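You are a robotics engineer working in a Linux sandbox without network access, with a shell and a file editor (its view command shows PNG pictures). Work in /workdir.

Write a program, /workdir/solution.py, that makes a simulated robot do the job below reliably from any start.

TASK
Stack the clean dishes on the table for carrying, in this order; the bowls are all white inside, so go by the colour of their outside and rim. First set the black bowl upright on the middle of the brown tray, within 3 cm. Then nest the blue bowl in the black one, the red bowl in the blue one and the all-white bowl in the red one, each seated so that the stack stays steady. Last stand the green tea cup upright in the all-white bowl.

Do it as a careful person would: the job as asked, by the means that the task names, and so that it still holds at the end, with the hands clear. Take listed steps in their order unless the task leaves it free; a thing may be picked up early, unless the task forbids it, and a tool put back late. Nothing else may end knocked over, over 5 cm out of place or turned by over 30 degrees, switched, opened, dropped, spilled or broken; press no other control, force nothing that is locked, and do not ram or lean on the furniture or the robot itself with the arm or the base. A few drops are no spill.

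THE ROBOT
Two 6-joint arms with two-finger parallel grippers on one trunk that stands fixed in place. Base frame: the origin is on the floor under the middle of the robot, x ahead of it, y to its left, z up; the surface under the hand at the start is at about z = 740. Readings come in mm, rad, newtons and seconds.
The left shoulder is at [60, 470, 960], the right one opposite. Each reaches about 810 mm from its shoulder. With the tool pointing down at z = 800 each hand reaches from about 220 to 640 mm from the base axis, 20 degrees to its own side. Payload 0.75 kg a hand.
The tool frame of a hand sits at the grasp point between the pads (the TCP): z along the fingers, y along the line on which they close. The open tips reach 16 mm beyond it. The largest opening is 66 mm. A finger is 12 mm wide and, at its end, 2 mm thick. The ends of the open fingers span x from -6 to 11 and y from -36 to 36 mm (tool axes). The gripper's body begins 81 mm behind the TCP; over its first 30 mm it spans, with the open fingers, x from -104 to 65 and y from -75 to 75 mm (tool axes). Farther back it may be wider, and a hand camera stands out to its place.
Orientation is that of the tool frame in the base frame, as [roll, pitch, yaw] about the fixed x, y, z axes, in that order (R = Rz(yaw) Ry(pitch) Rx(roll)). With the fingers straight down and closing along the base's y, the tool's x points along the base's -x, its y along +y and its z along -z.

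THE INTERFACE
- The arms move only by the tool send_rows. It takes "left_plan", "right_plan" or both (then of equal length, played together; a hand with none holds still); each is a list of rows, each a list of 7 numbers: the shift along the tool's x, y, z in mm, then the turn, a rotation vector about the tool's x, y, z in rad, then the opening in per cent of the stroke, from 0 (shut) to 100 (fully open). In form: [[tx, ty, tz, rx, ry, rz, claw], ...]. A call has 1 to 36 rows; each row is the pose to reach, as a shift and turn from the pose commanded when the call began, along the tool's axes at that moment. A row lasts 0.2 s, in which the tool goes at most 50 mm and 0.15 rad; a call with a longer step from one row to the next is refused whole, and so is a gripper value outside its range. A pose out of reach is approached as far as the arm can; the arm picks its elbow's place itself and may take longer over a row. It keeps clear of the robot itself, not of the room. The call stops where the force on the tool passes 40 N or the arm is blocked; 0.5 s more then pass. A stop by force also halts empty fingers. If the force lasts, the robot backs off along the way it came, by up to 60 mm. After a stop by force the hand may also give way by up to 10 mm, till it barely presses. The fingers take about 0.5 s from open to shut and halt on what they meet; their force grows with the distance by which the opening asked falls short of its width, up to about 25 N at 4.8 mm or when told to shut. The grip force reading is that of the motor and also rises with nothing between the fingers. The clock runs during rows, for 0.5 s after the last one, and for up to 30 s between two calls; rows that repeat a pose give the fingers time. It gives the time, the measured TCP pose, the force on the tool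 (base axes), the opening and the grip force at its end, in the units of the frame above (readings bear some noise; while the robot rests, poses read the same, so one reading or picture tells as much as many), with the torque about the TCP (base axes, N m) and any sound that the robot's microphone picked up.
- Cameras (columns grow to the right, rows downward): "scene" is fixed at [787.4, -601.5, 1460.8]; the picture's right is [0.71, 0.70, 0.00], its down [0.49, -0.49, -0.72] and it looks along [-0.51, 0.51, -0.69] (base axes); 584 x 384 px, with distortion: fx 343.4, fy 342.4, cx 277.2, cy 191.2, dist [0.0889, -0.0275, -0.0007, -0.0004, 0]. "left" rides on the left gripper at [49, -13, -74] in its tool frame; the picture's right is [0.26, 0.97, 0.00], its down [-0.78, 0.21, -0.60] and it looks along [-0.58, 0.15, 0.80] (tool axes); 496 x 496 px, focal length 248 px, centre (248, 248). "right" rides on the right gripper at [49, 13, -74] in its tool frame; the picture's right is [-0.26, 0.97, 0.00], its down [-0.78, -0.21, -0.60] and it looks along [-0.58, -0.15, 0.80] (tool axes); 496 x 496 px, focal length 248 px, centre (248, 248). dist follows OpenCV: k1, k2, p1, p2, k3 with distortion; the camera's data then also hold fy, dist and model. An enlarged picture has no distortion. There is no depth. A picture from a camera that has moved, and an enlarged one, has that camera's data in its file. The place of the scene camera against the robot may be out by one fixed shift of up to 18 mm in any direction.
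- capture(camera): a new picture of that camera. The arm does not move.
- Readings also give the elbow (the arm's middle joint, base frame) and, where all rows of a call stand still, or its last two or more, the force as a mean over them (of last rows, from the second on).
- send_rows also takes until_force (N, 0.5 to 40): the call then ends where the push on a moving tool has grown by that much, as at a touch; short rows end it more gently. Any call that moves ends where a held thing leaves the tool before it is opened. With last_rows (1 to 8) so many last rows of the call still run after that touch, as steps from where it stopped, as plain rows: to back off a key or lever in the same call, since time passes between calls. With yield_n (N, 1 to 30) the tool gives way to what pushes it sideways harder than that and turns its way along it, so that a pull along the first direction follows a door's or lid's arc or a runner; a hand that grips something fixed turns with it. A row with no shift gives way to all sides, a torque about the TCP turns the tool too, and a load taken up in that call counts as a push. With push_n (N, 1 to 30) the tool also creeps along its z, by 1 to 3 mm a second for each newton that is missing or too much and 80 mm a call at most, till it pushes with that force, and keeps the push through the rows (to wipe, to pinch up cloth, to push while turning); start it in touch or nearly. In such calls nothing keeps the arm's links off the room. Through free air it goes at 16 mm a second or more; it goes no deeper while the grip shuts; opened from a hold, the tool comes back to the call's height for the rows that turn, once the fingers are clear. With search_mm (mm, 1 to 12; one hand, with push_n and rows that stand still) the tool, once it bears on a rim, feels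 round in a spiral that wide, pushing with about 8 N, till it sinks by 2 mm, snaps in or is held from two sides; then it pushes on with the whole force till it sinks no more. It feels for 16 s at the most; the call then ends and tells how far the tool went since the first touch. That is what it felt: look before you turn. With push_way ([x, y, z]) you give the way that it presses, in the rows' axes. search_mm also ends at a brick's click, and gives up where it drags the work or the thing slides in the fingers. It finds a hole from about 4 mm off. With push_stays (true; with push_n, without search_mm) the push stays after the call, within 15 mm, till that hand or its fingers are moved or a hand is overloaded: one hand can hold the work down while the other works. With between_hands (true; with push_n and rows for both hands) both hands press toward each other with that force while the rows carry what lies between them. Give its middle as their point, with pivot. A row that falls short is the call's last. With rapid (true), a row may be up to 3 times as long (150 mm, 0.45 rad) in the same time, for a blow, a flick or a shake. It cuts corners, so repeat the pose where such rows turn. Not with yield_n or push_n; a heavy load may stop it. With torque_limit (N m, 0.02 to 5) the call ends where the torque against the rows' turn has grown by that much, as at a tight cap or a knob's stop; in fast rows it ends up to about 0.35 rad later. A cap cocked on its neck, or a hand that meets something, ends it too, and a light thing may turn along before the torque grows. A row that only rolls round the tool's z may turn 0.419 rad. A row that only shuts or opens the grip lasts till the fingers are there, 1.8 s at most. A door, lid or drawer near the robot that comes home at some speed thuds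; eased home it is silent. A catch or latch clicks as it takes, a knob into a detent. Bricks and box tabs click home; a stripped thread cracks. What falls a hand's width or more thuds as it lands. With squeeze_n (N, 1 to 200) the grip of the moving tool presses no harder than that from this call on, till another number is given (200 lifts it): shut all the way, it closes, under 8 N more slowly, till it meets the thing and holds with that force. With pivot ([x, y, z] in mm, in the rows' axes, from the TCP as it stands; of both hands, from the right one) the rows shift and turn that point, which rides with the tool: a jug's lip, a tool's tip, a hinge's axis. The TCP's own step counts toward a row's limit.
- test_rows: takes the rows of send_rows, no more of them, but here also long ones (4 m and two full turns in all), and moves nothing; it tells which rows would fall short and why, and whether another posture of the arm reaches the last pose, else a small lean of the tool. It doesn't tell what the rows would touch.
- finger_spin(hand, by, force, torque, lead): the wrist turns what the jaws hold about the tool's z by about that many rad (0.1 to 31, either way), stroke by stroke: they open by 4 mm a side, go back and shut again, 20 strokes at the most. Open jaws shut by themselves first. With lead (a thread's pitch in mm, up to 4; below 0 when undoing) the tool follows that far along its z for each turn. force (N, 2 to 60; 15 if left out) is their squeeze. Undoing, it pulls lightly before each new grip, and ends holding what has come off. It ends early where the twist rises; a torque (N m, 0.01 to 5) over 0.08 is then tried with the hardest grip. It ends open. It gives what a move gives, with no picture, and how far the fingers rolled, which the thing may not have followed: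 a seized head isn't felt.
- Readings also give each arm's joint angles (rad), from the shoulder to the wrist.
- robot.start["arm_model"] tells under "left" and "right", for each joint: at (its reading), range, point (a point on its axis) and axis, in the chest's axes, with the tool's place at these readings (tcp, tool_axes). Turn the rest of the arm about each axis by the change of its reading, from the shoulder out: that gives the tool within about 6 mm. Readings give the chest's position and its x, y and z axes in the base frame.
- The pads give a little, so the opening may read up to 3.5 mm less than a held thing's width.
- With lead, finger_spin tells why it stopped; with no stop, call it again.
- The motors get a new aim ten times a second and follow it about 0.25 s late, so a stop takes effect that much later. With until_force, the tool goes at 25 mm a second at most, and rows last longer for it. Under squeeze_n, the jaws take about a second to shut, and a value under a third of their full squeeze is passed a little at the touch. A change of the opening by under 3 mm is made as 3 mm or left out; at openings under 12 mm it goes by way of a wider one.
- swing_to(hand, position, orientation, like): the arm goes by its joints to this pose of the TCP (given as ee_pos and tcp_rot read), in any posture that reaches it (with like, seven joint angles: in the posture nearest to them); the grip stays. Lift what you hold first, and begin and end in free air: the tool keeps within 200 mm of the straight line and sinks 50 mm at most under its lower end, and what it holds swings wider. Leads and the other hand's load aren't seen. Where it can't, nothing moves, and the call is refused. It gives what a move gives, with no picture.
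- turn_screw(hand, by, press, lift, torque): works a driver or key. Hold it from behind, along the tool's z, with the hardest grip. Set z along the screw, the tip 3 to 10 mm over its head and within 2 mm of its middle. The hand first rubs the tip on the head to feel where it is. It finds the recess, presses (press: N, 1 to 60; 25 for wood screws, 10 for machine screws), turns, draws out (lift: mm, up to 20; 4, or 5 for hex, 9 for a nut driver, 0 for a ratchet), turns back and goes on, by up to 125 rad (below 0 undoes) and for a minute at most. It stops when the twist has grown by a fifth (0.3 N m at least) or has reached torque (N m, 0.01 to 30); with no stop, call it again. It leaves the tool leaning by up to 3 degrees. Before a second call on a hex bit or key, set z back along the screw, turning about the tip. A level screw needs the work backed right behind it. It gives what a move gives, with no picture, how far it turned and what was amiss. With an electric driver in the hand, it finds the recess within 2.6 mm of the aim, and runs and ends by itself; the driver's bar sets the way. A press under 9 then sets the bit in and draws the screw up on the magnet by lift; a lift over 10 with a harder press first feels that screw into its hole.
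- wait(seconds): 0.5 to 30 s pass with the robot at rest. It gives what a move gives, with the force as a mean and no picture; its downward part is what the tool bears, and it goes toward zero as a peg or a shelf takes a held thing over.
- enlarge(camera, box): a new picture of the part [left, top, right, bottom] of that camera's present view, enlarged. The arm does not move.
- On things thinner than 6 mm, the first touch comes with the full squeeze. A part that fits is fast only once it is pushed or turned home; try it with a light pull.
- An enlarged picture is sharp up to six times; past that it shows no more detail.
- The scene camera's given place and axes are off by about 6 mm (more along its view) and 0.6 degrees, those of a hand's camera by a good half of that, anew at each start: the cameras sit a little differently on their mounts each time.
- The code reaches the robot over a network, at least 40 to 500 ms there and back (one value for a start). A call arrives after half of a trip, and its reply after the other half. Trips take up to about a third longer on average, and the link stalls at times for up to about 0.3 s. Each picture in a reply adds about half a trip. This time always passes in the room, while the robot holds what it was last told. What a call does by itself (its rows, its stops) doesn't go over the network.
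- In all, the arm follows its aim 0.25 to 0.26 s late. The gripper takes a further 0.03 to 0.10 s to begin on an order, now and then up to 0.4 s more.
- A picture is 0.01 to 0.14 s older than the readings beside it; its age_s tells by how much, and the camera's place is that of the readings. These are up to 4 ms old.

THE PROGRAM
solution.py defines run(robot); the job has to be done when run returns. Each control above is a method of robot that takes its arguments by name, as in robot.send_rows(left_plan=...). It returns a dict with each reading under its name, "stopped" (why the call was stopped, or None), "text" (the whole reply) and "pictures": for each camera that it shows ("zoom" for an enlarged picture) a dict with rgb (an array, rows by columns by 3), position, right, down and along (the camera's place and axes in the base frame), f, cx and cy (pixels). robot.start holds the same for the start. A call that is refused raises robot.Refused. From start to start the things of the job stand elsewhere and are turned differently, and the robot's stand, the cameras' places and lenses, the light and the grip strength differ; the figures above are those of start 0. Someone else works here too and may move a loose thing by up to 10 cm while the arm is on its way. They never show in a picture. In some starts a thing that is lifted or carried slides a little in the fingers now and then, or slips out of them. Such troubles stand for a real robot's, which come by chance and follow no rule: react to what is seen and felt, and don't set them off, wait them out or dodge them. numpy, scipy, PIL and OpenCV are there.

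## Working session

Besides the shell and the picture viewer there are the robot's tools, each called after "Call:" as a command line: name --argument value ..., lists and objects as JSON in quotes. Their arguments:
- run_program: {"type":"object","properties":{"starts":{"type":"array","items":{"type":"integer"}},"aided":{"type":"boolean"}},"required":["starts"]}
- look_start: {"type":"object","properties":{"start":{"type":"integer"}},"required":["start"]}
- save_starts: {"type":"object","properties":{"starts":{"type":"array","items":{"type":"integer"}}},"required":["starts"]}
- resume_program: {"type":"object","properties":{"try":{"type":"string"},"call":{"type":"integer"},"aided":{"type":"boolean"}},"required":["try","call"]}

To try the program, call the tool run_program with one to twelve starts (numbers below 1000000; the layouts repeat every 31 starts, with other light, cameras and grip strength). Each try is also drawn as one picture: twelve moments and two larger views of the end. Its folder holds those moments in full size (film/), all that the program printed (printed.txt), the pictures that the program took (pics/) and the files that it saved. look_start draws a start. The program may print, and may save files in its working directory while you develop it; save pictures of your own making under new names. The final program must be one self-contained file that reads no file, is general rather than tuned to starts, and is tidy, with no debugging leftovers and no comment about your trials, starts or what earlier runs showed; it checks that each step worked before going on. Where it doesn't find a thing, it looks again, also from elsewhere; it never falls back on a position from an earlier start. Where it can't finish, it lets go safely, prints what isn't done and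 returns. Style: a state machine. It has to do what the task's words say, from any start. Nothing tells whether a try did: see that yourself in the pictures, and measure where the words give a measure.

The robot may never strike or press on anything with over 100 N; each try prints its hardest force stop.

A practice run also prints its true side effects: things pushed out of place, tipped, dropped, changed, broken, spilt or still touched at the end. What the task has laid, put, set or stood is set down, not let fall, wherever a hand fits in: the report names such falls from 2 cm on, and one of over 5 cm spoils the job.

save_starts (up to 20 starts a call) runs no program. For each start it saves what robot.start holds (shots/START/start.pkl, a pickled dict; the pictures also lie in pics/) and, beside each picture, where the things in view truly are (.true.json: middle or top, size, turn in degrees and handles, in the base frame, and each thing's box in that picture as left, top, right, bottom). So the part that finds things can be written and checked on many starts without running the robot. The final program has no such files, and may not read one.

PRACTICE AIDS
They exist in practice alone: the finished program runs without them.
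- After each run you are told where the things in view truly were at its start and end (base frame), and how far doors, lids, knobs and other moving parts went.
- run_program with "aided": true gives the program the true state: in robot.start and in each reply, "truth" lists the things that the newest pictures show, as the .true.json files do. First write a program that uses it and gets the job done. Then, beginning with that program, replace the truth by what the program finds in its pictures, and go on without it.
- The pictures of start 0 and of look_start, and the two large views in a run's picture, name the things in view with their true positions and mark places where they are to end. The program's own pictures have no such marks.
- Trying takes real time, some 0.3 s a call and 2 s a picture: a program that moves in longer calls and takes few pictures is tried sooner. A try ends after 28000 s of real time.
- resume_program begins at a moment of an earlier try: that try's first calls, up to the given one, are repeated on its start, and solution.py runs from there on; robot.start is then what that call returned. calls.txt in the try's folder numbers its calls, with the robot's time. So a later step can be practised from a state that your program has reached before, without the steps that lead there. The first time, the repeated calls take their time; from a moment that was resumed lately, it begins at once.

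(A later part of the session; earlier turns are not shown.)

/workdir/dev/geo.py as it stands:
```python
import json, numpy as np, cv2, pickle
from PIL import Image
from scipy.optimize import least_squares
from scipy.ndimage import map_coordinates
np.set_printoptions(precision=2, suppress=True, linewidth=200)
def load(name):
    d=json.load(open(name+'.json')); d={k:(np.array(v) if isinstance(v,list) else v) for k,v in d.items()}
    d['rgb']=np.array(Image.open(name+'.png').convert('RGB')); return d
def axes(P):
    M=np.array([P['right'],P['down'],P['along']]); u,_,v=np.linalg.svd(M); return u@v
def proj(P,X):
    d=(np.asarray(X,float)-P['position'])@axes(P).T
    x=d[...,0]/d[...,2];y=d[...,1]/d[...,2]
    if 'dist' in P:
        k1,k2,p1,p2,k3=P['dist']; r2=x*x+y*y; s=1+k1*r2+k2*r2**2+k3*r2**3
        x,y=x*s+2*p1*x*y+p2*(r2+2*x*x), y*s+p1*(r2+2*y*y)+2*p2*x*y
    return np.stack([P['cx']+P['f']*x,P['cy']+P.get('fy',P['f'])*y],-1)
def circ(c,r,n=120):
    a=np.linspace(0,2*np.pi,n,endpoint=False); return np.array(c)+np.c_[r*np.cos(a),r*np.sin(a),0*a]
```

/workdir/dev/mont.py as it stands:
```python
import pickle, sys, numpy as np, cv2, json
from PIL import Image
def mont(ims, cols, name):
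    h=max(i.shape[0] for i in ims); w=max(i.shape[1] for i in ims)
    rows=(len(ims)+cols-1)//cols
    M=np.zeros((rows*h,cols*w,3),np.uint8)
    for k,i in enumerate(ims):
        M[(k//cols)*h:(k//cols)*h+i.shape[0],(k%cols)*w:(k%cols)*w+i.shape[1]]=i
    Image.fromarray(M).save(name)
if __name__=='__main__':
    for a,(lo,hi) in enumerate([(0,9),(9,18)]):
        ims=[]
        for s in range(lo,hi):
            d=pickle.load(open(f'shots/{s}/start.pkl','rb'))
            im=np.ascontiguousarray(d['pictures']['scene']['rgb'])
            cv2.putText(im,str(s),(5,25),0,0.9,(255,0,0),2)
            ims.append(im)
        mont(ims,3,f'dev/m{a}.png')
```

View /workdir/dev/m.png

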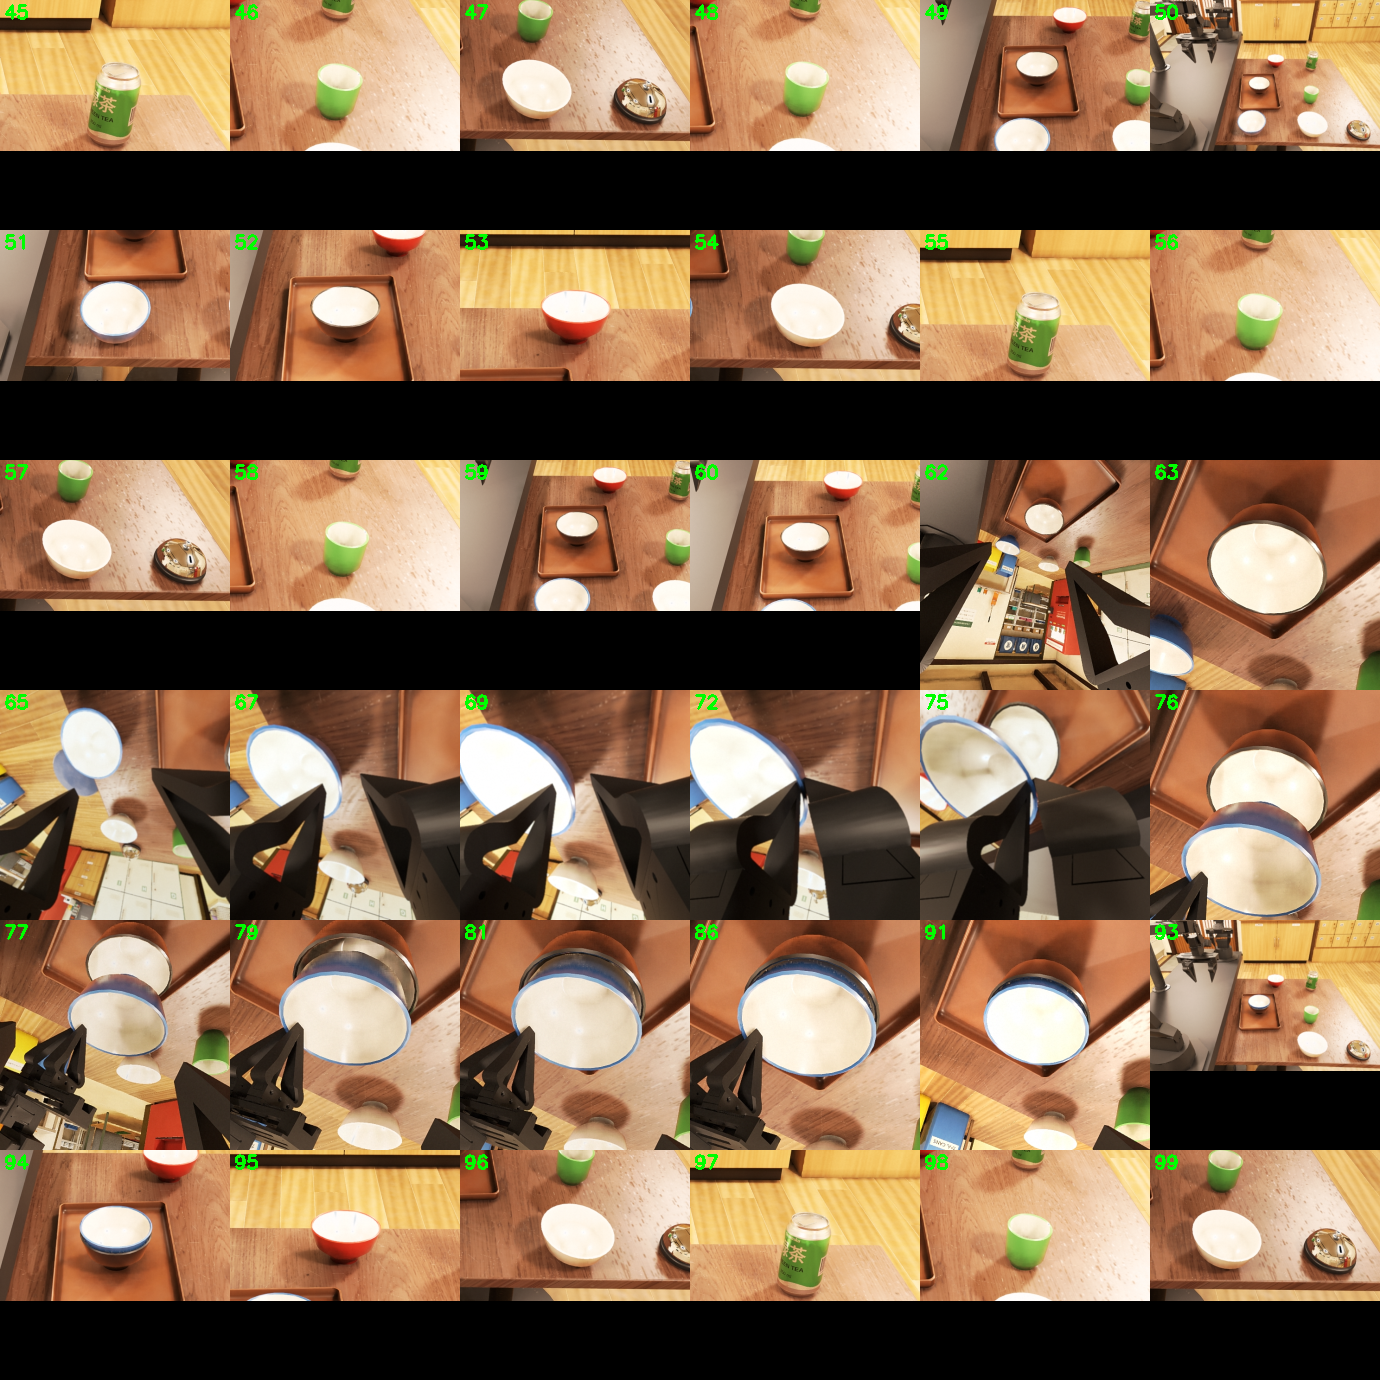

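```bash
cd /workdir; md5sum solution.py; cat src/f_job.py
```

```text
17d7f1996ee3a988eec7efacb4c15cba  solution.py
# ---------------------------------------------------------------- the job

MOST_SETBACKS = 26
OFF_MIDDLE = (18.0, 20.0, 21.0, 22.0, 23.0, 24.0)      # how far from the tray's middle so many dishes may stand
OFF_LEVEL = 0.09                                       # how much the top one may lean (rad)
SEARCH_SPOTS = [np.array([x, y, 800.0]) for x in (540, 330) for y in (110, -110, 330, -330)]


class Job:
    """The state machine.  Each state is a method that gives the next state, or None at the end."""

    def __init__(self, robot):
        self.robot = robot
        self.scene = SceneCamera(robot)
        self.arms = []
        self.arms += [Arm(robot, name, self.arms) for name in ("left", "right")]
        self.tray = None
        self.cans = []
        self.homes = {}          # where each dish was first seen on the table
        self.loose = {}          # rims of the dishes that aren't stacked, as last seen or lost
        self.stack = []          # rims of the stacked dishes, from the bottom up
        self.fallen = set()      # dishes that left the fingers and haven't been set down since
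        self.doubtful = []       # sightings of a fallen dish that wait to be borne out
        self.shaken = False      # whether something went wrong since the stack was last seen in order
        self.rebuilding = False  # whether the stack is being taken down, to be built anew
        self.dish = ORDER[0]     # the dish that is being dealt with
        self.tried = []          # grips that were chosen for the present dish
        self.retries = 0         # of bringing the dish with the present grip
        self.setbacks = 0
        self.failure = None      # why the job was given up
        self.plan = None
        self.source = None       # the dish's rim as the working hand saw it before lifting it
        self.held = None         # that rim in the working hand's tool frame
        self.target = None       # where the working hand is to bring that rim
        self.watcher = None      # the camera that watches the setting down, if any
        self.goal = None         # the target as that camera sees it
        self.vantage = 0         # which of its postures a watching hand tries first

    def run(self):
        state = self.survey
        while state is not None:
            try:
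                state = state()
            except (Stopped, self.robot.Refused) as trouble:
                state = self.setback(f"a move was stopped ({trouble})", self.recover)

    # ------------------------------------------------------------ what the states share

    @property
    def due(self):
        """The dish whose turn it is."""
        return ORDER[len(self.stack)]

    @property
    def top(self):
        """The dish on top of the stack."""
        return ORDER[len(self.stack) - 1]

    @property
    def arm(self):
        return self.plan.arm

    @property
    def nesting(self):
        return self.watcher in self.arms

    def setback(self, reason, then, weight=1):
        """The state to go on with after something went wrong; too many setbacks lead step by step to the end."""
        print(f"Setback: {reason}.")
        self.setbacks += weight
        if self.setbacks <= MOST_SETBACKS:
            return then
        if self.failure is None:
            self.failure, self.setbacks = reason, MOST_SETBACKS + 1
        return (self.lay_aside, self.let_go, self.report)[min(self.setbacks - MOST_SETBACKS - 1, 2)]

    def doubt(self, reason):
        """A setback over the target; a watching hand is to find the stack anew from elsewhere."""
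        self.vantage += 1
        return self.setback(reason, self.recover, 2)

    def obstacles(self):
        """All that is known to stand on the table, but for the present dish."""
        others = {dish: rim for dish, rim in self.loose.items() if dish != self.dish} | dict(zip(ORDER, self.stack))
        return self.cans + [Obstacle(rim.centre + dish.outer * np.sin(rim.tilt) * UP, dish.outer)
                            for dish, rim in others.items()]

    def seat(self):
        """Where the present dish's rim belongs."""
        if self.stack:
            return self.stack[-1].shifted(self.dish.seat * UP)
        return Rim(at_height(self.tray.centre, TABLE_Z + TRAY_FLOOR + self.dish.height), UP)

    def spots_near(self, point):
        return free_spots(self.dish, point, self.tray, list(self.homes.values()), self.obstacles())

    def in_hand(self):
        """The held dish's rim, as the working hand has it."""
        return self.held.through(self.arm.pose)

    def push(self, rim):
        """Count the present dish as stacked."""
        self.loose.pop(self.dish, None)
        self.stack.append(rim)
        self.shaken = False

    def pop(self):
        """Count the stack's top dish as loose again."""
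        top = self.top
        self.loose[top] = self.stack.pop()
        self.rebuilding &= bool(self.stack)

    def take_up_next(self):
        """Turn to the dish that is due, or first to one that has come to lie in its way."""
        later = [dish for dish in ORDER[len(self.stack) + 1:] if self.tray and dish in self.loose]
        in_way = [dish for dish in later if apart(self.loose[dish].centre, self.seat().centre) < 80 + dish.outer]
        dish = in_way[-1] if in_way else self.due
        if dish != self.dish:
            self.dish, self.tried, self.vantage = dish, [], 0

    def shift_stack(self, point):
        self.stack = [Rim(at_height(point, rim.centre[2]), UP) for rim in self.stack]

    def park(self, *arms):
        """Park these arms, first the one that has the most room for it."""
        for arm in sorted(arms, key=lambda arm: -arm.room(np.linspace(arm.joints, park_posture(arm), 8)[1:])):
            arm.swing(park_posture(arm), FULL_OPENING)

    def draw_back(self):
        """Take the empty hand back along its fingers, and up."""
        arm = self.arm
        arm.move(arm.drawn_in(arm.pose @ Pose(-30 * UP, np.eye(3))), step=6)
        arm.move(arm.drawn_in(arm.pose.shifted(max(50, FREE_HEIGHT + 10 - arm.pose.pos[2]) * UP)), FULL_OPENING)

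    def renew_tray(self):
        """Look for the tray in the scene camera's last picture; gives how far it has moved."""
        known, found = self.tray, self.scene.find_tray()
        if found is None or (known is not None and apart(found.centre, known.centre) < 6):
            return np.zeros(3)
        self.tray = found
        return found.centre - (known or found).centre

    def stack_fault(self):
        """What the scene camera's last picture shows to be wrong with the stack, if anything."""
        known = self.stack[-1]
        view = self.scene.zoom(known.centre, 160)
        rim = find_rim(view, self.top, known, 110, 40)
        if rim is None:
            hidden = self.fallen or any(apart(other.centre, known.centre) < 130 for other in self.loose.values())
            return f"the {self.top.name} has been upset" if self.shaken and not hidden else None
        unsure = max(0.8 - rim.seen, 0) / 4        # glare on a rim falsifies its tilt
        if rim.tilt > OFF_LEVEL + unsure or abs(rim.centre[2] - known.centre[2]) > 20:
            return f"the {self.top.name} isn't seated"
        self.shaken = False
        self.shift_stack(view.onto(rim.centre, known.centre[2]))
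        self.rebuilding |= apart(self.stack[0].centre, self.tray.centre) > OFF_MIDDLE[len(self.stack)]
        return "the stack is off the tray's middle" if self.rebuilding else None

    def viewpoints(self):
        """Bring the cameras to one view after another; gives each camera and the point at which it looks.

        Once there is a doubtful sighting, the hands look at that.
        """
        likely = [at_height(self.loose[self.dish].centre, 800)] if self.dish in self.loose else []
        if likely and self.stack and apart(likely[0], self.stack[-1].centre) < 200:
            likely.insert(0, self.seat().centre)
        for spot in likely + SEARCH_SPOTS:
            if not self.doubtful:
                yield self.scene, spot
        spots = [(rim.centre, 7) for rim in self.doubtful[:1]]
        for spot, sides in spots or [(spot, 7) for spot in likely] + [(spot, 3) for spot in SEARCH_SPOTS]:
            for arm in sorted(self.arms, key=lambda arm: apart(arm.shoulder, spot))[:1 + (sides > 3)]:
                for joints in circling_postures(arm, spot, sides):
                    if arm.room(np.linspace(arm.joints, joints, 7)) > ARM_ROOM:
                        arm.swing(joints, FULL_OPENING)
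                        yield arm, spot
                self.park(arm)

    def adopt(self, plan, target, watcher):
        self.plan, self.target, self.watcher, self.retries = plan, target, watcher, 0
        self.tried.append(plan.take)
        self.goal = None if self.nesting else target
        if watcher is None:
            return self.setback(f"the {self.dish.name} can't go straight to its place", self.reach)
        return self.watch if self.nesting else self.reach

    def find_stack(self, postures):
        """The stack's top rim, as the watching hand sees it from one of these postures; else None."""
        known = self.stack[-1]
        for _ in postures:
            self.watcher.swing(postures[self.vantage % len(postures)], FULL_OPENING)
            for rough in chain(rims_near(self.watcher.look(), self.top, known, 140, 0.1, 0.5, 45), [known]):
                rim = find_rim(self.watcher.zoom(rough.centre, 100), self.top, rough, 40, 40, 0.1, 0.6)
                if rim is not None:
                    return rim
            self.vantage += 1
        return None

    def stand_off(self):
        """Bring the open hand to where it begins its way to the planned grip."""
        standoff = self.plan.take.pose(self.dish, self.loose[self.dish], STANDOFF)
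        short = max(FREE_HEIGHT - standoff.pos[2], 0)
        self.arm.swing(self.arm.posture_near(standoff.shifted(short * UP)), FULL_OPENING)
        if short > 30:
            self.arm.move(standoff)

    def approach(self, pose):
        """Move the hand to a pose by the dish.  How tilted a standing dish seems shows how the hand truly leans."""
        way, known = pose.pos - self.arm.pose.pos, self.loose[self.dish]
        correction = (turn_onto(self.source.normal, known.normal) @ way - way) * (known.tilt < LEVEL)
        self.source = self.source.shifted(correction)
        self.arm.move(pose.shifted(correction), self.dish.opening)

    def feel_dish(self, then):
        """Renew the dish's place in the hand from the hand's own camera; gives the state to go on with."""
        if not self.arm.holds:
            raise Stopped("the dish has left the fingers")
        self.held = held_rim(self.arm.look(), self.dish, self.held, self.arm.pose) or self.held
        pitch = np.arctan2(self.held.normal[0], -self.held.normal[2])
        if self.plan.clasps or abs(pitch - self.plan.leave.pitch) < 0.35:
            return then
        self.plan = replace(self.plan, leave=replace(self.plan.leave, pitch=pitch))
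        return self.setback(f"the {self.dish.name} has swung in the fingers", self.lay_aside)

    def sight(self, reach):
        """Renew the target from how the watching camera sees the held dish; tells whether it does."""
        if self.watcher is None:
            return False
        expected = self.in_hand().through(self.target.onto(self.goal))
        view = self.watcher.zoom(expected.centre, self.dish.outer + reach + 10)
        rim = carried_rim(view, self.dish, expected, reach)
        if rim is None:
            return False
        if self.watcher is self.scene:
            # From so far off, the size of a half-hidden rim tells its height less well than the arm does.
            rim = Rim(view.onto(rim.centre, expected.centre[2]), rim.normal)
        self.target = self.goal.through(rim.onto(self.in_hand()))
        return True

    # ------------------------------------------------------------ finding and choosing

    def survey(self):
        """Find the tray and the loose dishes with the scene camera, and see that the stack is in order."""
        self.park(*self.arms)
        self.scene.look()
        found = self.scene.level(self.scene.find_dishes(ORDER[len(self.stack):]))
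        self.loose.update(found)
        self.homes = {dish: rim.centre for dish, rim in found.items()} | self.homes
        self.renew_tray()
        fault = self.stack and self.stack_fault()
        if fault:
            self.pop()
            return self.setback(fault, self.survey)
        if len(self.stack) == len(ORDER):
            return self.report
        self.take_up_next()
        if CUP in found or CUP not in self.loose:
            self.cans = green_cans(self.scene.whole, found.get(CUP))
        return self.choose if self.tray and self.dish in found else self.search

    def search(self):
        """Look closely for a dish that may have fallen: round where it last was, then all over the table."""
        found, earlier = None, len(self.doubtful)
        for eye, spot in self.viewpoints():
            eye.look()
            self.tray = self.tray or eye.find_tray()
            if found is None:
                rims = lying_rims(eye.zoom(spot, 175), self.dish, spot, 140)
                borne_out = (a for a, b in product(rims, self.doubtful) if angle_between(a.normal, b.normal) < 0.2)
                found = rims[0] if len(rims) == 1 else next(borne_out, None)
                self.doubtful += rims
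            if found is not None and self.tray is not None:
                self.loose[self.dish] = found
                self.park(*self.arms)
                return self.choose
        sightings, self.doubtful = self.doubtful[earlier:], []
        if sightings and self.tray is not None:
            self.loose[self.dish] = min(sightings, key=lambda rim: abs(rim.tilt - ON_SIDE))
            return self.setback(f"it isn't sure how the {self.dish.name} lies", self.choose, 3)
        missing = self.dish.name if self.tray else "tray"
        return self.setback(f"the {missing} isn't to be seen", self.survey, 2 if earlier else 14)

    def choose(self):
        """Choose the hand and its grips.

        A dish goes to a free place first if it can't go straight to its seat, or while the bowl below it is unseen.
        """
        dish, source, seat, obstacles = self.dish, self.loose[self.dish], self.seat(), self.obstacles()
        self.doubtful = []
        straight = dish == self.due and not self.rebuilding
        above, aside, tilt = source.offset_from(seat)
        near_enough = 8 if self.stack else min(12 + 3 * len(self.tried), OFF_MIDDLE[0])
        if straight and dish not in self.fallen and abs(above) < 12 and tilt < 0.07 and length(aside) < near_enough:
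            self.push(Rim(source.centre, UP))
            return self.survey
        on_stack = self.stack and length(aside) < 60
        straight &= not (self.stack and (on_stack or self.shaken))
        plan = best_plan(self.arms, dish, source, seat, obstacles, self.tried) if straight else None
        awkward = plan is None or plan.cost > AWKWARD
        if awkward and dish.is_cup and source.tilt > 0.9 and not on_stack:
            turning = turning_plan(self.arms, source, self.spots_near(source.centre), seat, obstacles)
            if turning is not None:
                return self.adopt(*turning, None)
        if awkward and not dish.is_cup and source.tilt > ON_SIDE - 0.2 and length(aside) > 190:
            self.plan = tipping_plan(self.arms, dish, source, obstacles)
            if self.plan is not None:
                return self.setback(f"the {dish.name} lies on its side, hard to take", self.tip_upright, 3)
        if plan is not None:
            return self.adopt(plan, seat, plan.arm.other if self.stack else self.scene)
        for spot in self.spots_near(source.centre):
            if best_plan(self.arms, dish, spot, seat, obstacles) is not None:
                plan = best_plan(self.arms, dish, source, spot, obstacles, self.tried)
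                if plan is not None:
                    return self.adopt(plan, spot, None)
        return self.setback(f"no hand can carry the {dish.name}", self.survey, 9)

    def watch(self):
        """Let the other hand find the stack's top rim: before the dish is taken, unless something is in the way."""
        source, known = self.loose[self.dish], self.stack[-1]
        way = self.plan.way(self.dish, source, self.target)
        postures = [joints for joints in watch_postures(self.watcher, known.centre + 15 * UP)
                    if self.arm.room(way, joints, loaded=True) > WATCH_ROOM]
        if not self.arm.holds and (not postures or apart(source.centre, known.centre) < 135):
            return self.reach
        rim = self.find_stack(postures)
        if rim is None:
            self.pop()
            return self.setback("the stack isn't to be seen", self.lay_aside, 3)
        if apart(rim.centre, known.centre) > 45:
            self.shift_stack(rim.centre)
        self.goal = rim.shifted(self.dish.seat * rim.normal)
        self.target = Rim(at_height(rim.centre, self.seat().centre[2]), UP)
        return self.carry if self.arm.holds else self.reach

    # ------------------------------------------------------------ taking

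    def tip_upright(self):
        """Draw the top of the lying bowl's rim back, slowly, till the bowl rolls onto its foot."""
        arm, rim = self.arm, self.loose[self.dish]
        self.stand_off()
        arm.move(self.plan.take.pose(self.dish, rim), 14.0, step=8)
        arm.move(arm.pose.shifted(-(HOOK_ROOM + 40) * heading(azimuth_of(rim.normal))), step=4, free=False)
        self.draw_back()
        return self.survey

    def reach(self):
        """Bring the hand before the dish and find the dish with the hand's camera."""
        expected = self.loose[self.dish]
        self.stand_off()
        self.source = follow_rim(self.arm.look(), self.dish, expected, 45, 0.45)
        if self.source is None and len(self.tried) > 1 and expected.tilt < LEVEL:
            # The scene camera has shown it there anew, so the two cameras may just disagree.
            self.source = find_rim(self.arm.whole, self.dish, expected, 85, 60)
        if self.source is None:
            if expected.tilt > LEVEL:
                self.doubtful = lying_rims(self.arm.whole, self.dish, expected.centre, 100) or [expected]
            return self.setback(f"the {self.dish.name} isn't where it was seen", self.recover)
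        if angle_between(self.source.normal, expected.normal) > 0.25:
            self.loose[self.dish] = self.source
            self.draw_back()
            self.park(*self.arms)
            return self.setback(f"the {self.dish.name} doesn't lie as it seemed to", self.choose)
        return self.clasp if self.plan.clasps else self.reconsider

    def reconsider(self):
        """Choose another grip if the planned one strains the arm, where its own camera has found the dish."""
        def strain_of(plan):
            return strain(self.arm, [plan.take.pose(self.dish, self.source)]) if plan else np.inf

        if strain_of(self.plan) > 4:
            by = (self.source.centre - self.loose[self.dish].centre) * [1, 1, 0]
            obstacles = [Obstacle(o.top + by, o.radius) for o in self.obstacles()]
            plan = best_plan([self.arm], self.dish, self.source, self.target, obstacles, self.tried[:-1])
            if strain_of(plan) < strain_of(self.plan) - 0.5:
                self.plan = plan
                self.draw_back()
                return self.setback(f"the {self.dish.name} is farther off than it seemed", self.reach)
        return self.straddle

    def clasp(self):
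        """Lower the wide open fingers round the lying cup, which rolls into the middle between them."""
        arm, grip = self.arm, self.plan.take
        for back in (50, 50, 24, 0, 0):
            arm.move(grip.pose(CUP, self.source, back), step=6, free=back > 30)
            self.source = follow_rim(arm.look(), CUP, self.source, 15, 0.3) or self.source
        return self.pinch

    def straddle(self):
        """Bring the fingers to both sides of the rim, looking again after each move; back out if they tip the dish."""
        arm, dish, grip = self.arm, self.dish, self.plan.take
        back = clear = 30 / np.cos(grip.pitch)
        for attempt in range(8):
            self.approach(grip.pose(dish, self.source, back))
            rim = follow_rim(arm.look(), dish, self.source, 15, 0.33 if back else 0.25)
            if rim is None:
                break
            if not back and angle_between(rim.normal, self.source.normal) > 0.07:
                back = clear
                continue
            self.source = rim if back else Rim(rim.centre, self.source.normal)
            along, across, deeper = (arm.pose.inverse() @ grip.pose(dish, rim)).pos
            miss = max(abs(along) / 4, abs(across) / 3, abs(deeper + 0.3) / dish.leeway)
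            if not back and miss < 1 + attempt / 4:
                return self.pinch
            if np.hypot(along, across) < 10:
                back = 0
        return self.setback(f"the fingers don't get round the {dish.name}'s rim", self.recover)

    def pinch(self):
        self.held = self.source.through(self.arm.pose.inverse())
        self.arm.set_fingers(0)
        if self.arm.gap > 56 if self.plan.clasps else 2.5 < self.arm.gap < (12 if self.dish.is_cup else 8):
            return self.lift
        self.arm.set_fingers(FULL_OPENING if self.plan.clasps else self.dish.opening)
        return self.setback(f"the fingers missed the {self.dish.name}", self.recover)

    def lift(self):
        """Lift the dish a little and see that it comes along."""
        height = 30 if self.plan.clasps else lift_height(self.loose[self.dish])
        self.arm.move(self.arm.drawn_in(self.arm.pose.shifted(height * UP)), step=8)
        if self.watcher is self.scene:
            self.target = self.goal.shifted((self.source.centre - self.loose[self.dish].centre) * [1, 1, 0])
        return self.feel_dish(self.carry)

    # ------------------------------------------------------------ bringing

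    def carry(self):
        """Carry the dish to above its target."""
        arm, dish, obstacles = self.arm, self.dish, self.obstacles()
        over = hovering(dish, self.target if self.plan.clasps else Rim(self.target.centre, UP), obstacles)
        joints = arm.posture_near(self.plan.leave.pose(dish, over))
        if not self.plan.clasps:
            swing = azimuth_of(over.centre - arm.shoulder) - azimuth_of(self.source.centre - arm.shoulder)
            upright = self.source.normal if self.loose[dish].tilt < LEVEL else UP
            self.target = Rim(self.target.centre, turn(swing * UP) @ upright)
        arm.glide(carry_path(arm, dish, self.held, self.target, joints, obstacles))
        return self.feel_dish(self.lay_down if self.plan.clasps else self.aim)

    def lay_down(self):
        """Bring the clasped cup to just above the table."""
        self.arm.move(self.in_hand().onto(self.target.shifted(22 * UP)) @ self.arm.pose, step=8)
        return self.let_go

    def aim(self):
        """See that the tray or the stack still is where it was, and how the dish stands to it."""
        if self.watcher is self.scene:
            self.scene.look()
            moved = self.renew_tray()
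            self.goal, self.target = self.goal.shifted(moved), self.target.shifted(moved)
            self.sight(70)
        elif self.nesting:
            if self.goal is None:
                return self.step_aside
            rim = self.goal.shifted(-self.dish.seat * self.goal.normal)
            if not still_there(self.watcher.zoom(rim.centre, 100), self.top, rim):
                return self.doubt("the stack isn't where it was seen")
            if not self.sight(60):
                return self.doubt(f"the {self.dish.name} isn't to be seen over the stack")
        return self.lower

    def step_aside(self):
        """Take the dish out of the way, so that the other hand can see the stack."""
        self.arm.move(self.arm.pose.shifted([30, 125 * self.arm.mirror, 10]))
        return self.watch

    def lower(self):
        """Lower the dish to just above its target, in line with it."""
        clear = hovering(self.dish, self.target, self.obstacles()).centre[2] - self.target.centre[2]
        for attempt in range(7):
            above, aside, tilt = self.in_hand().offset_from(self.target)
            leeway = 1 + max(attempt - 2, 0) / 3
            if above < 17 and length(aside) < 3.5 * leeway and tilt < 0.05 * leeway:
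                return self.set_down
            height = clear if length(aside) > 35 else 28 if length(aside) > 8 or above > 45 else 12
            self.arm.move(self.in_hand().onto(self.target.shifted(height * self.target.normal)) @ self.arm.pose, step=8)
            if not self.arm.holds:
                raise Stopped("the dish has left the fingers")
            self.sight(25)
        return self.doubt(f"the {self.dish.name} doesn't come in line")

    def set_down(self):
        """Let the dish sink till it rests, and see where it stands."""
        above = self.in_hand().offset_from(self.target)[0]
        beyond = 30 if not self.nesting else 6 if self.dish.is_cup else 0
        self.arm.sink(max(above + beyond, 1))
        if self.nesting:
            self.sight(20)
            if self.in_hand().offset_from(self.target)[0] > 10:
                return self.doubt(f"the {self.dish.name} doesn't sink into the bowl")
        else:
            self.target = Rim(at_height(self.target.centre, self.in_hand().centre[2]), self.target.normal)
            if self.sight(25) and apart(self.in_hand().centre, self.target.centre) > 10:
                return self.setback(f"the {self.dish.name} is off the tray's middle", self.lower)
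        return self.release

    def release(self):
        self.loose[self.dish] = self.in_hand()
        self.fallen.discard(self.dish)
        self.arm.set_fingers(min(self.arm.gap + 17, FULL_OPENING))
        self.draw_back()
        self.park(self.arm)
        if self.failure:
            return self.finish
        return self.check if self.nesting else self.survey

    def check(self):
        """See that the dish sits level and deep in the bowl below it; else it is to be taken again."""
        dish = self.dish
        rim = find_rim(self.watcher.zoom(self.goal.centre, 115), dish, self.goal, 50, 50)
        if rim is not None:
            above, aside, tilt = rim.offset_from(self.goal)
            if -11 < above < (5 if dish.is_cup else 10) and length(aside) < 14 and tilt < 0.11:
                self.push(self.seat().shifted(above * UP))
                return self.survey
        return self.setback(f"the {dish.name} isn't seated", self.survey)

    # ------------------------------------------------------------ going wrong, and ending

    def recover(self):
        """Rise clear.  A dish that is still held gets one more try before it is laid aside; else it is sought anew."""
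        if self.plan is None:
            return self.survey
        self.shaken = True
        if self.arm.holds:
            self.retries += 1
            self.arm.move(self.arm.drawn_in(self.arm.pose.shifted(30 * UP)), step=8)
            if self.nesting:
                self.goal = None
                self.park(self.watcher)
            return self.feel_dish(self.carry if self.retries < 2 else self.lay_aside)
        if self.arm.opening == 0:
            self.fallen.add(self.dish)
            self.loose[self.dish] = Rim(at_height(self.in_hand().centre, TABLE_Z + self.dish.height), UP)
        if self.arm.pose.pos[2] < FREE_HEIGHT + 25:
            self.draw_back()
        return self.survey

    def lay_aside(self):
        """Carry a held dish that can't be stacked now to a free place on the table."""
        if self.plan is None or not self.arm.holds:
            return self.finish if self.failure else self.survey
        if self.plan.clasps:
            return self.carry
        self.park(self.arm.other)
        for spot in self.spots_near(self.in_hand().centre)[max(self.retries - 2, 0):]:
            leave, cost = easiest_leave(self.arm, self.plan.leave, self.dish, spot, self.obstacles())
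            if cost < np.inf:
                self.plan, self.target, self.watcher = replace(self.plan, leave=leave), spot, None
                return self.carry
        return self.let_go

    def let_go(self):
        """Set down on the spot what is still held."""
        if self.plan is None or not self.arm.holds:
            return self.finish if self.failure else self.survey
        self.watcher, rim = None, self.in_hand()
        beneath = [o for o in self.obstacles() if o.is_neared([rim.centre], self.dish.outer + 20)]
        free_way = rim.centre[2] - carry_height(self.dish, rim.centre, beneath) + CARRY_ROOM - 10
        if free_way > 0:
            self.arm.move(self.arm.pose.shifted(-free_way * UP), step=8)
        self.arm.sink(150)
        return self.release

    def finish(self):
        self.park(*self.arms)
        return self.report

    def report(self):
        missing = ORDER[len(self.stack):]
        if missing:
            print(f"Not done, as {self.failure}: " + ", ".join(dish.name for dish in missing) + " not stacked.")
        else:
            print("Done: the four bowls are nested on the tray and the cup stands in the top one.")
        return None


def run(robot):
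    Job(robot).run()
```

```bash
cd /workdir; cat dev/lib.py; sed -n 55,112p runs/063_start3038/calls.txt | cut -c1-200; head -30 runs/063_start3038/printed.txt
```

```text
import sys, os
sys.path.insert(0,'/workdir/dev')
from geo import load
from mont import mont
from PIL import Image
import pickle, json, glob
for f in ('a_head','b_vision','c_look','d_arm','e_grip'):
    exec(compile(open(f'/workdir/src/{f}.py').read(),f,'exec'))
np.set_printoptions(precision=2, suppress=True, linewidth=200)
def draw(view,dish,rim,im=None,col=(0,255,0)):
    im=np.ascontiguousarray(view.rgb.astype(np.uint8)) if im is None else im
    for p in view.project(rim.centre+dish.edge*spokes(rim.normal,72)): cv2.circle(im,tuple(int(round(x)) for x in p),1,col,-1)
    return im
def picture(run,call):
    """the picture taken by that call number"""
    d=glob.glob(f'/workdir/runs/{run}')[0]
    calls=[int(l.split()[0]) for l in open(d+'/calls.txt') if l.split()[-1] in('capture','enlarge')]
    names=sorted(n[:-4] for n in glob.glob(d+'/pics/*.png') if not os.path.basename(n).startswith('000_'))
    names.sort(key=lambda n:int(os.path.basename(n).split('_')[0]))
    return load(names[calls.index(call)])
def show(run,calls,cols=4,size=400):
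    ims=[]
    for c in calls:
        im=picture(run,c)['rgb']; im=np.ascontiguousarray(cv2.resize(im,(size,size*im.shape[0]//im.shape[1]),interpolation=cv2.INTER_AREA)); cv2.putText(im,str(c),(4,18),0,.6,(0,255,0),2); ims.append(im)
    mont(ims,cols,'/workdir/dev/m.png')
55 80.6 s enlarge
56 81.4 s enlarge
57 82.2 s enlarge
58 83.3 s enlarge
59 84.5 s enlarge
60 85.0 s enlarge
61 89.7 s send_rows
62 90.0 s capture
63 90.5 s enlarge
64 95.7 s send_rows
65 95.9 s capture
66 99.2 s send_rows
67 99.5 s capture
68 101.8 s send_rows
69 102.0 s capture
70 104.5 s send_rows
71 106.2 s send_rows
72 106.6 s capture
73 115.2 s send_rows
74 116.8 s send_rows
75 117.0 s capture
76 118.0 s enlarge
77 118.4 s enlarge
78 121.4 s send_rows
79 121.6 s enlarge
80 123.5 s send_rows
81 123.8 s enlarge
82 125.6 s send_rows
83 127.0 s send_rows
84 128.3 s send_rows
85 129.5 s send_rows
86 129.7 s enlarge
87 132.1 s send_rows
88 134.2 s send_rows
89 136.6 s send_rows
90 140.8 s send_rows
91 141.1 s enlarge
92 144.8 s send_rows
93 145.1 s capture
94 145.9 s enlarge
95 146.6 s enlarge
96 147.9 s enlarge
97 148.8 s enlarge
98 149.6 s enlarge
99 150.4 s enlarge
100 151.1 s enlarge
101 152.2 s enlarge
102 153.3 s enlarge
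103 153.8 s enlarge
104 157.8 s send_rows
105 158.0 s capture
106 161.8 s send_rows
107 162.1 s capture
108 164.1 s send_rows
109 164.3 s capture
110 166.4 s send_rows
111 166.7 s capture
112 168.9 s send_rows
Setback: the blue bowl isn't seated.
Setback: the blue bowl can't go straight to its place.
Setback: the blue bowl isn't seated.
Setback: the blue bowl can't go straight to its place.
Setback: the blue bowl doesn't come in line.
Setback: the blue bowl isn't seated.
Setback: the blue bowl can't go straight to its place.
Setback: the blue bowl isn't seated.
Setback: the blue bowl can't go straight to its place.
Setback: the stack is off the tray's middle.
Setback: a move was stopped (stopped in row 6 (right hand): the held thing left the tool; the commanded pose is now the measured one).
Setback: the blue bowl isn't seated.
Setback: the blue bowl can't go straight to its place.
Setback: the blue bowl isn't seated.
Setback: the blue bowl can't go straight to its place.
Setback: a move was stopped (stopped in row 6 (right hand): the held thing left the tool; the commanded pose is now the measured one).
Setback: the blue bowl isn't seated.
Setback: the blue bowl can't go straight to its place.
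Setback: the stack is off the tray's middle.
Setback: the blue bowl can't go straight to its place.
Setback: the stack is off the tray's middle.
Setback: the blue bowl isn't seated.
Setback: the blue bowl can't go straight to its place.
Setback: the blue bowl isn't seated.
Setback: the blue bowl can't go straight to its place.
Setback: a move was stopped (stopped in row 4 (right hand): the held thing left the tool; the commanded pose is now the measured one).
Not done, as a move was stopped (stopped in row 4 (right hand): the held thing left the tool; the commanded pose is now the measured one): blue bowl, red bowl, all-white bowl, green tea cup not stacked.
```

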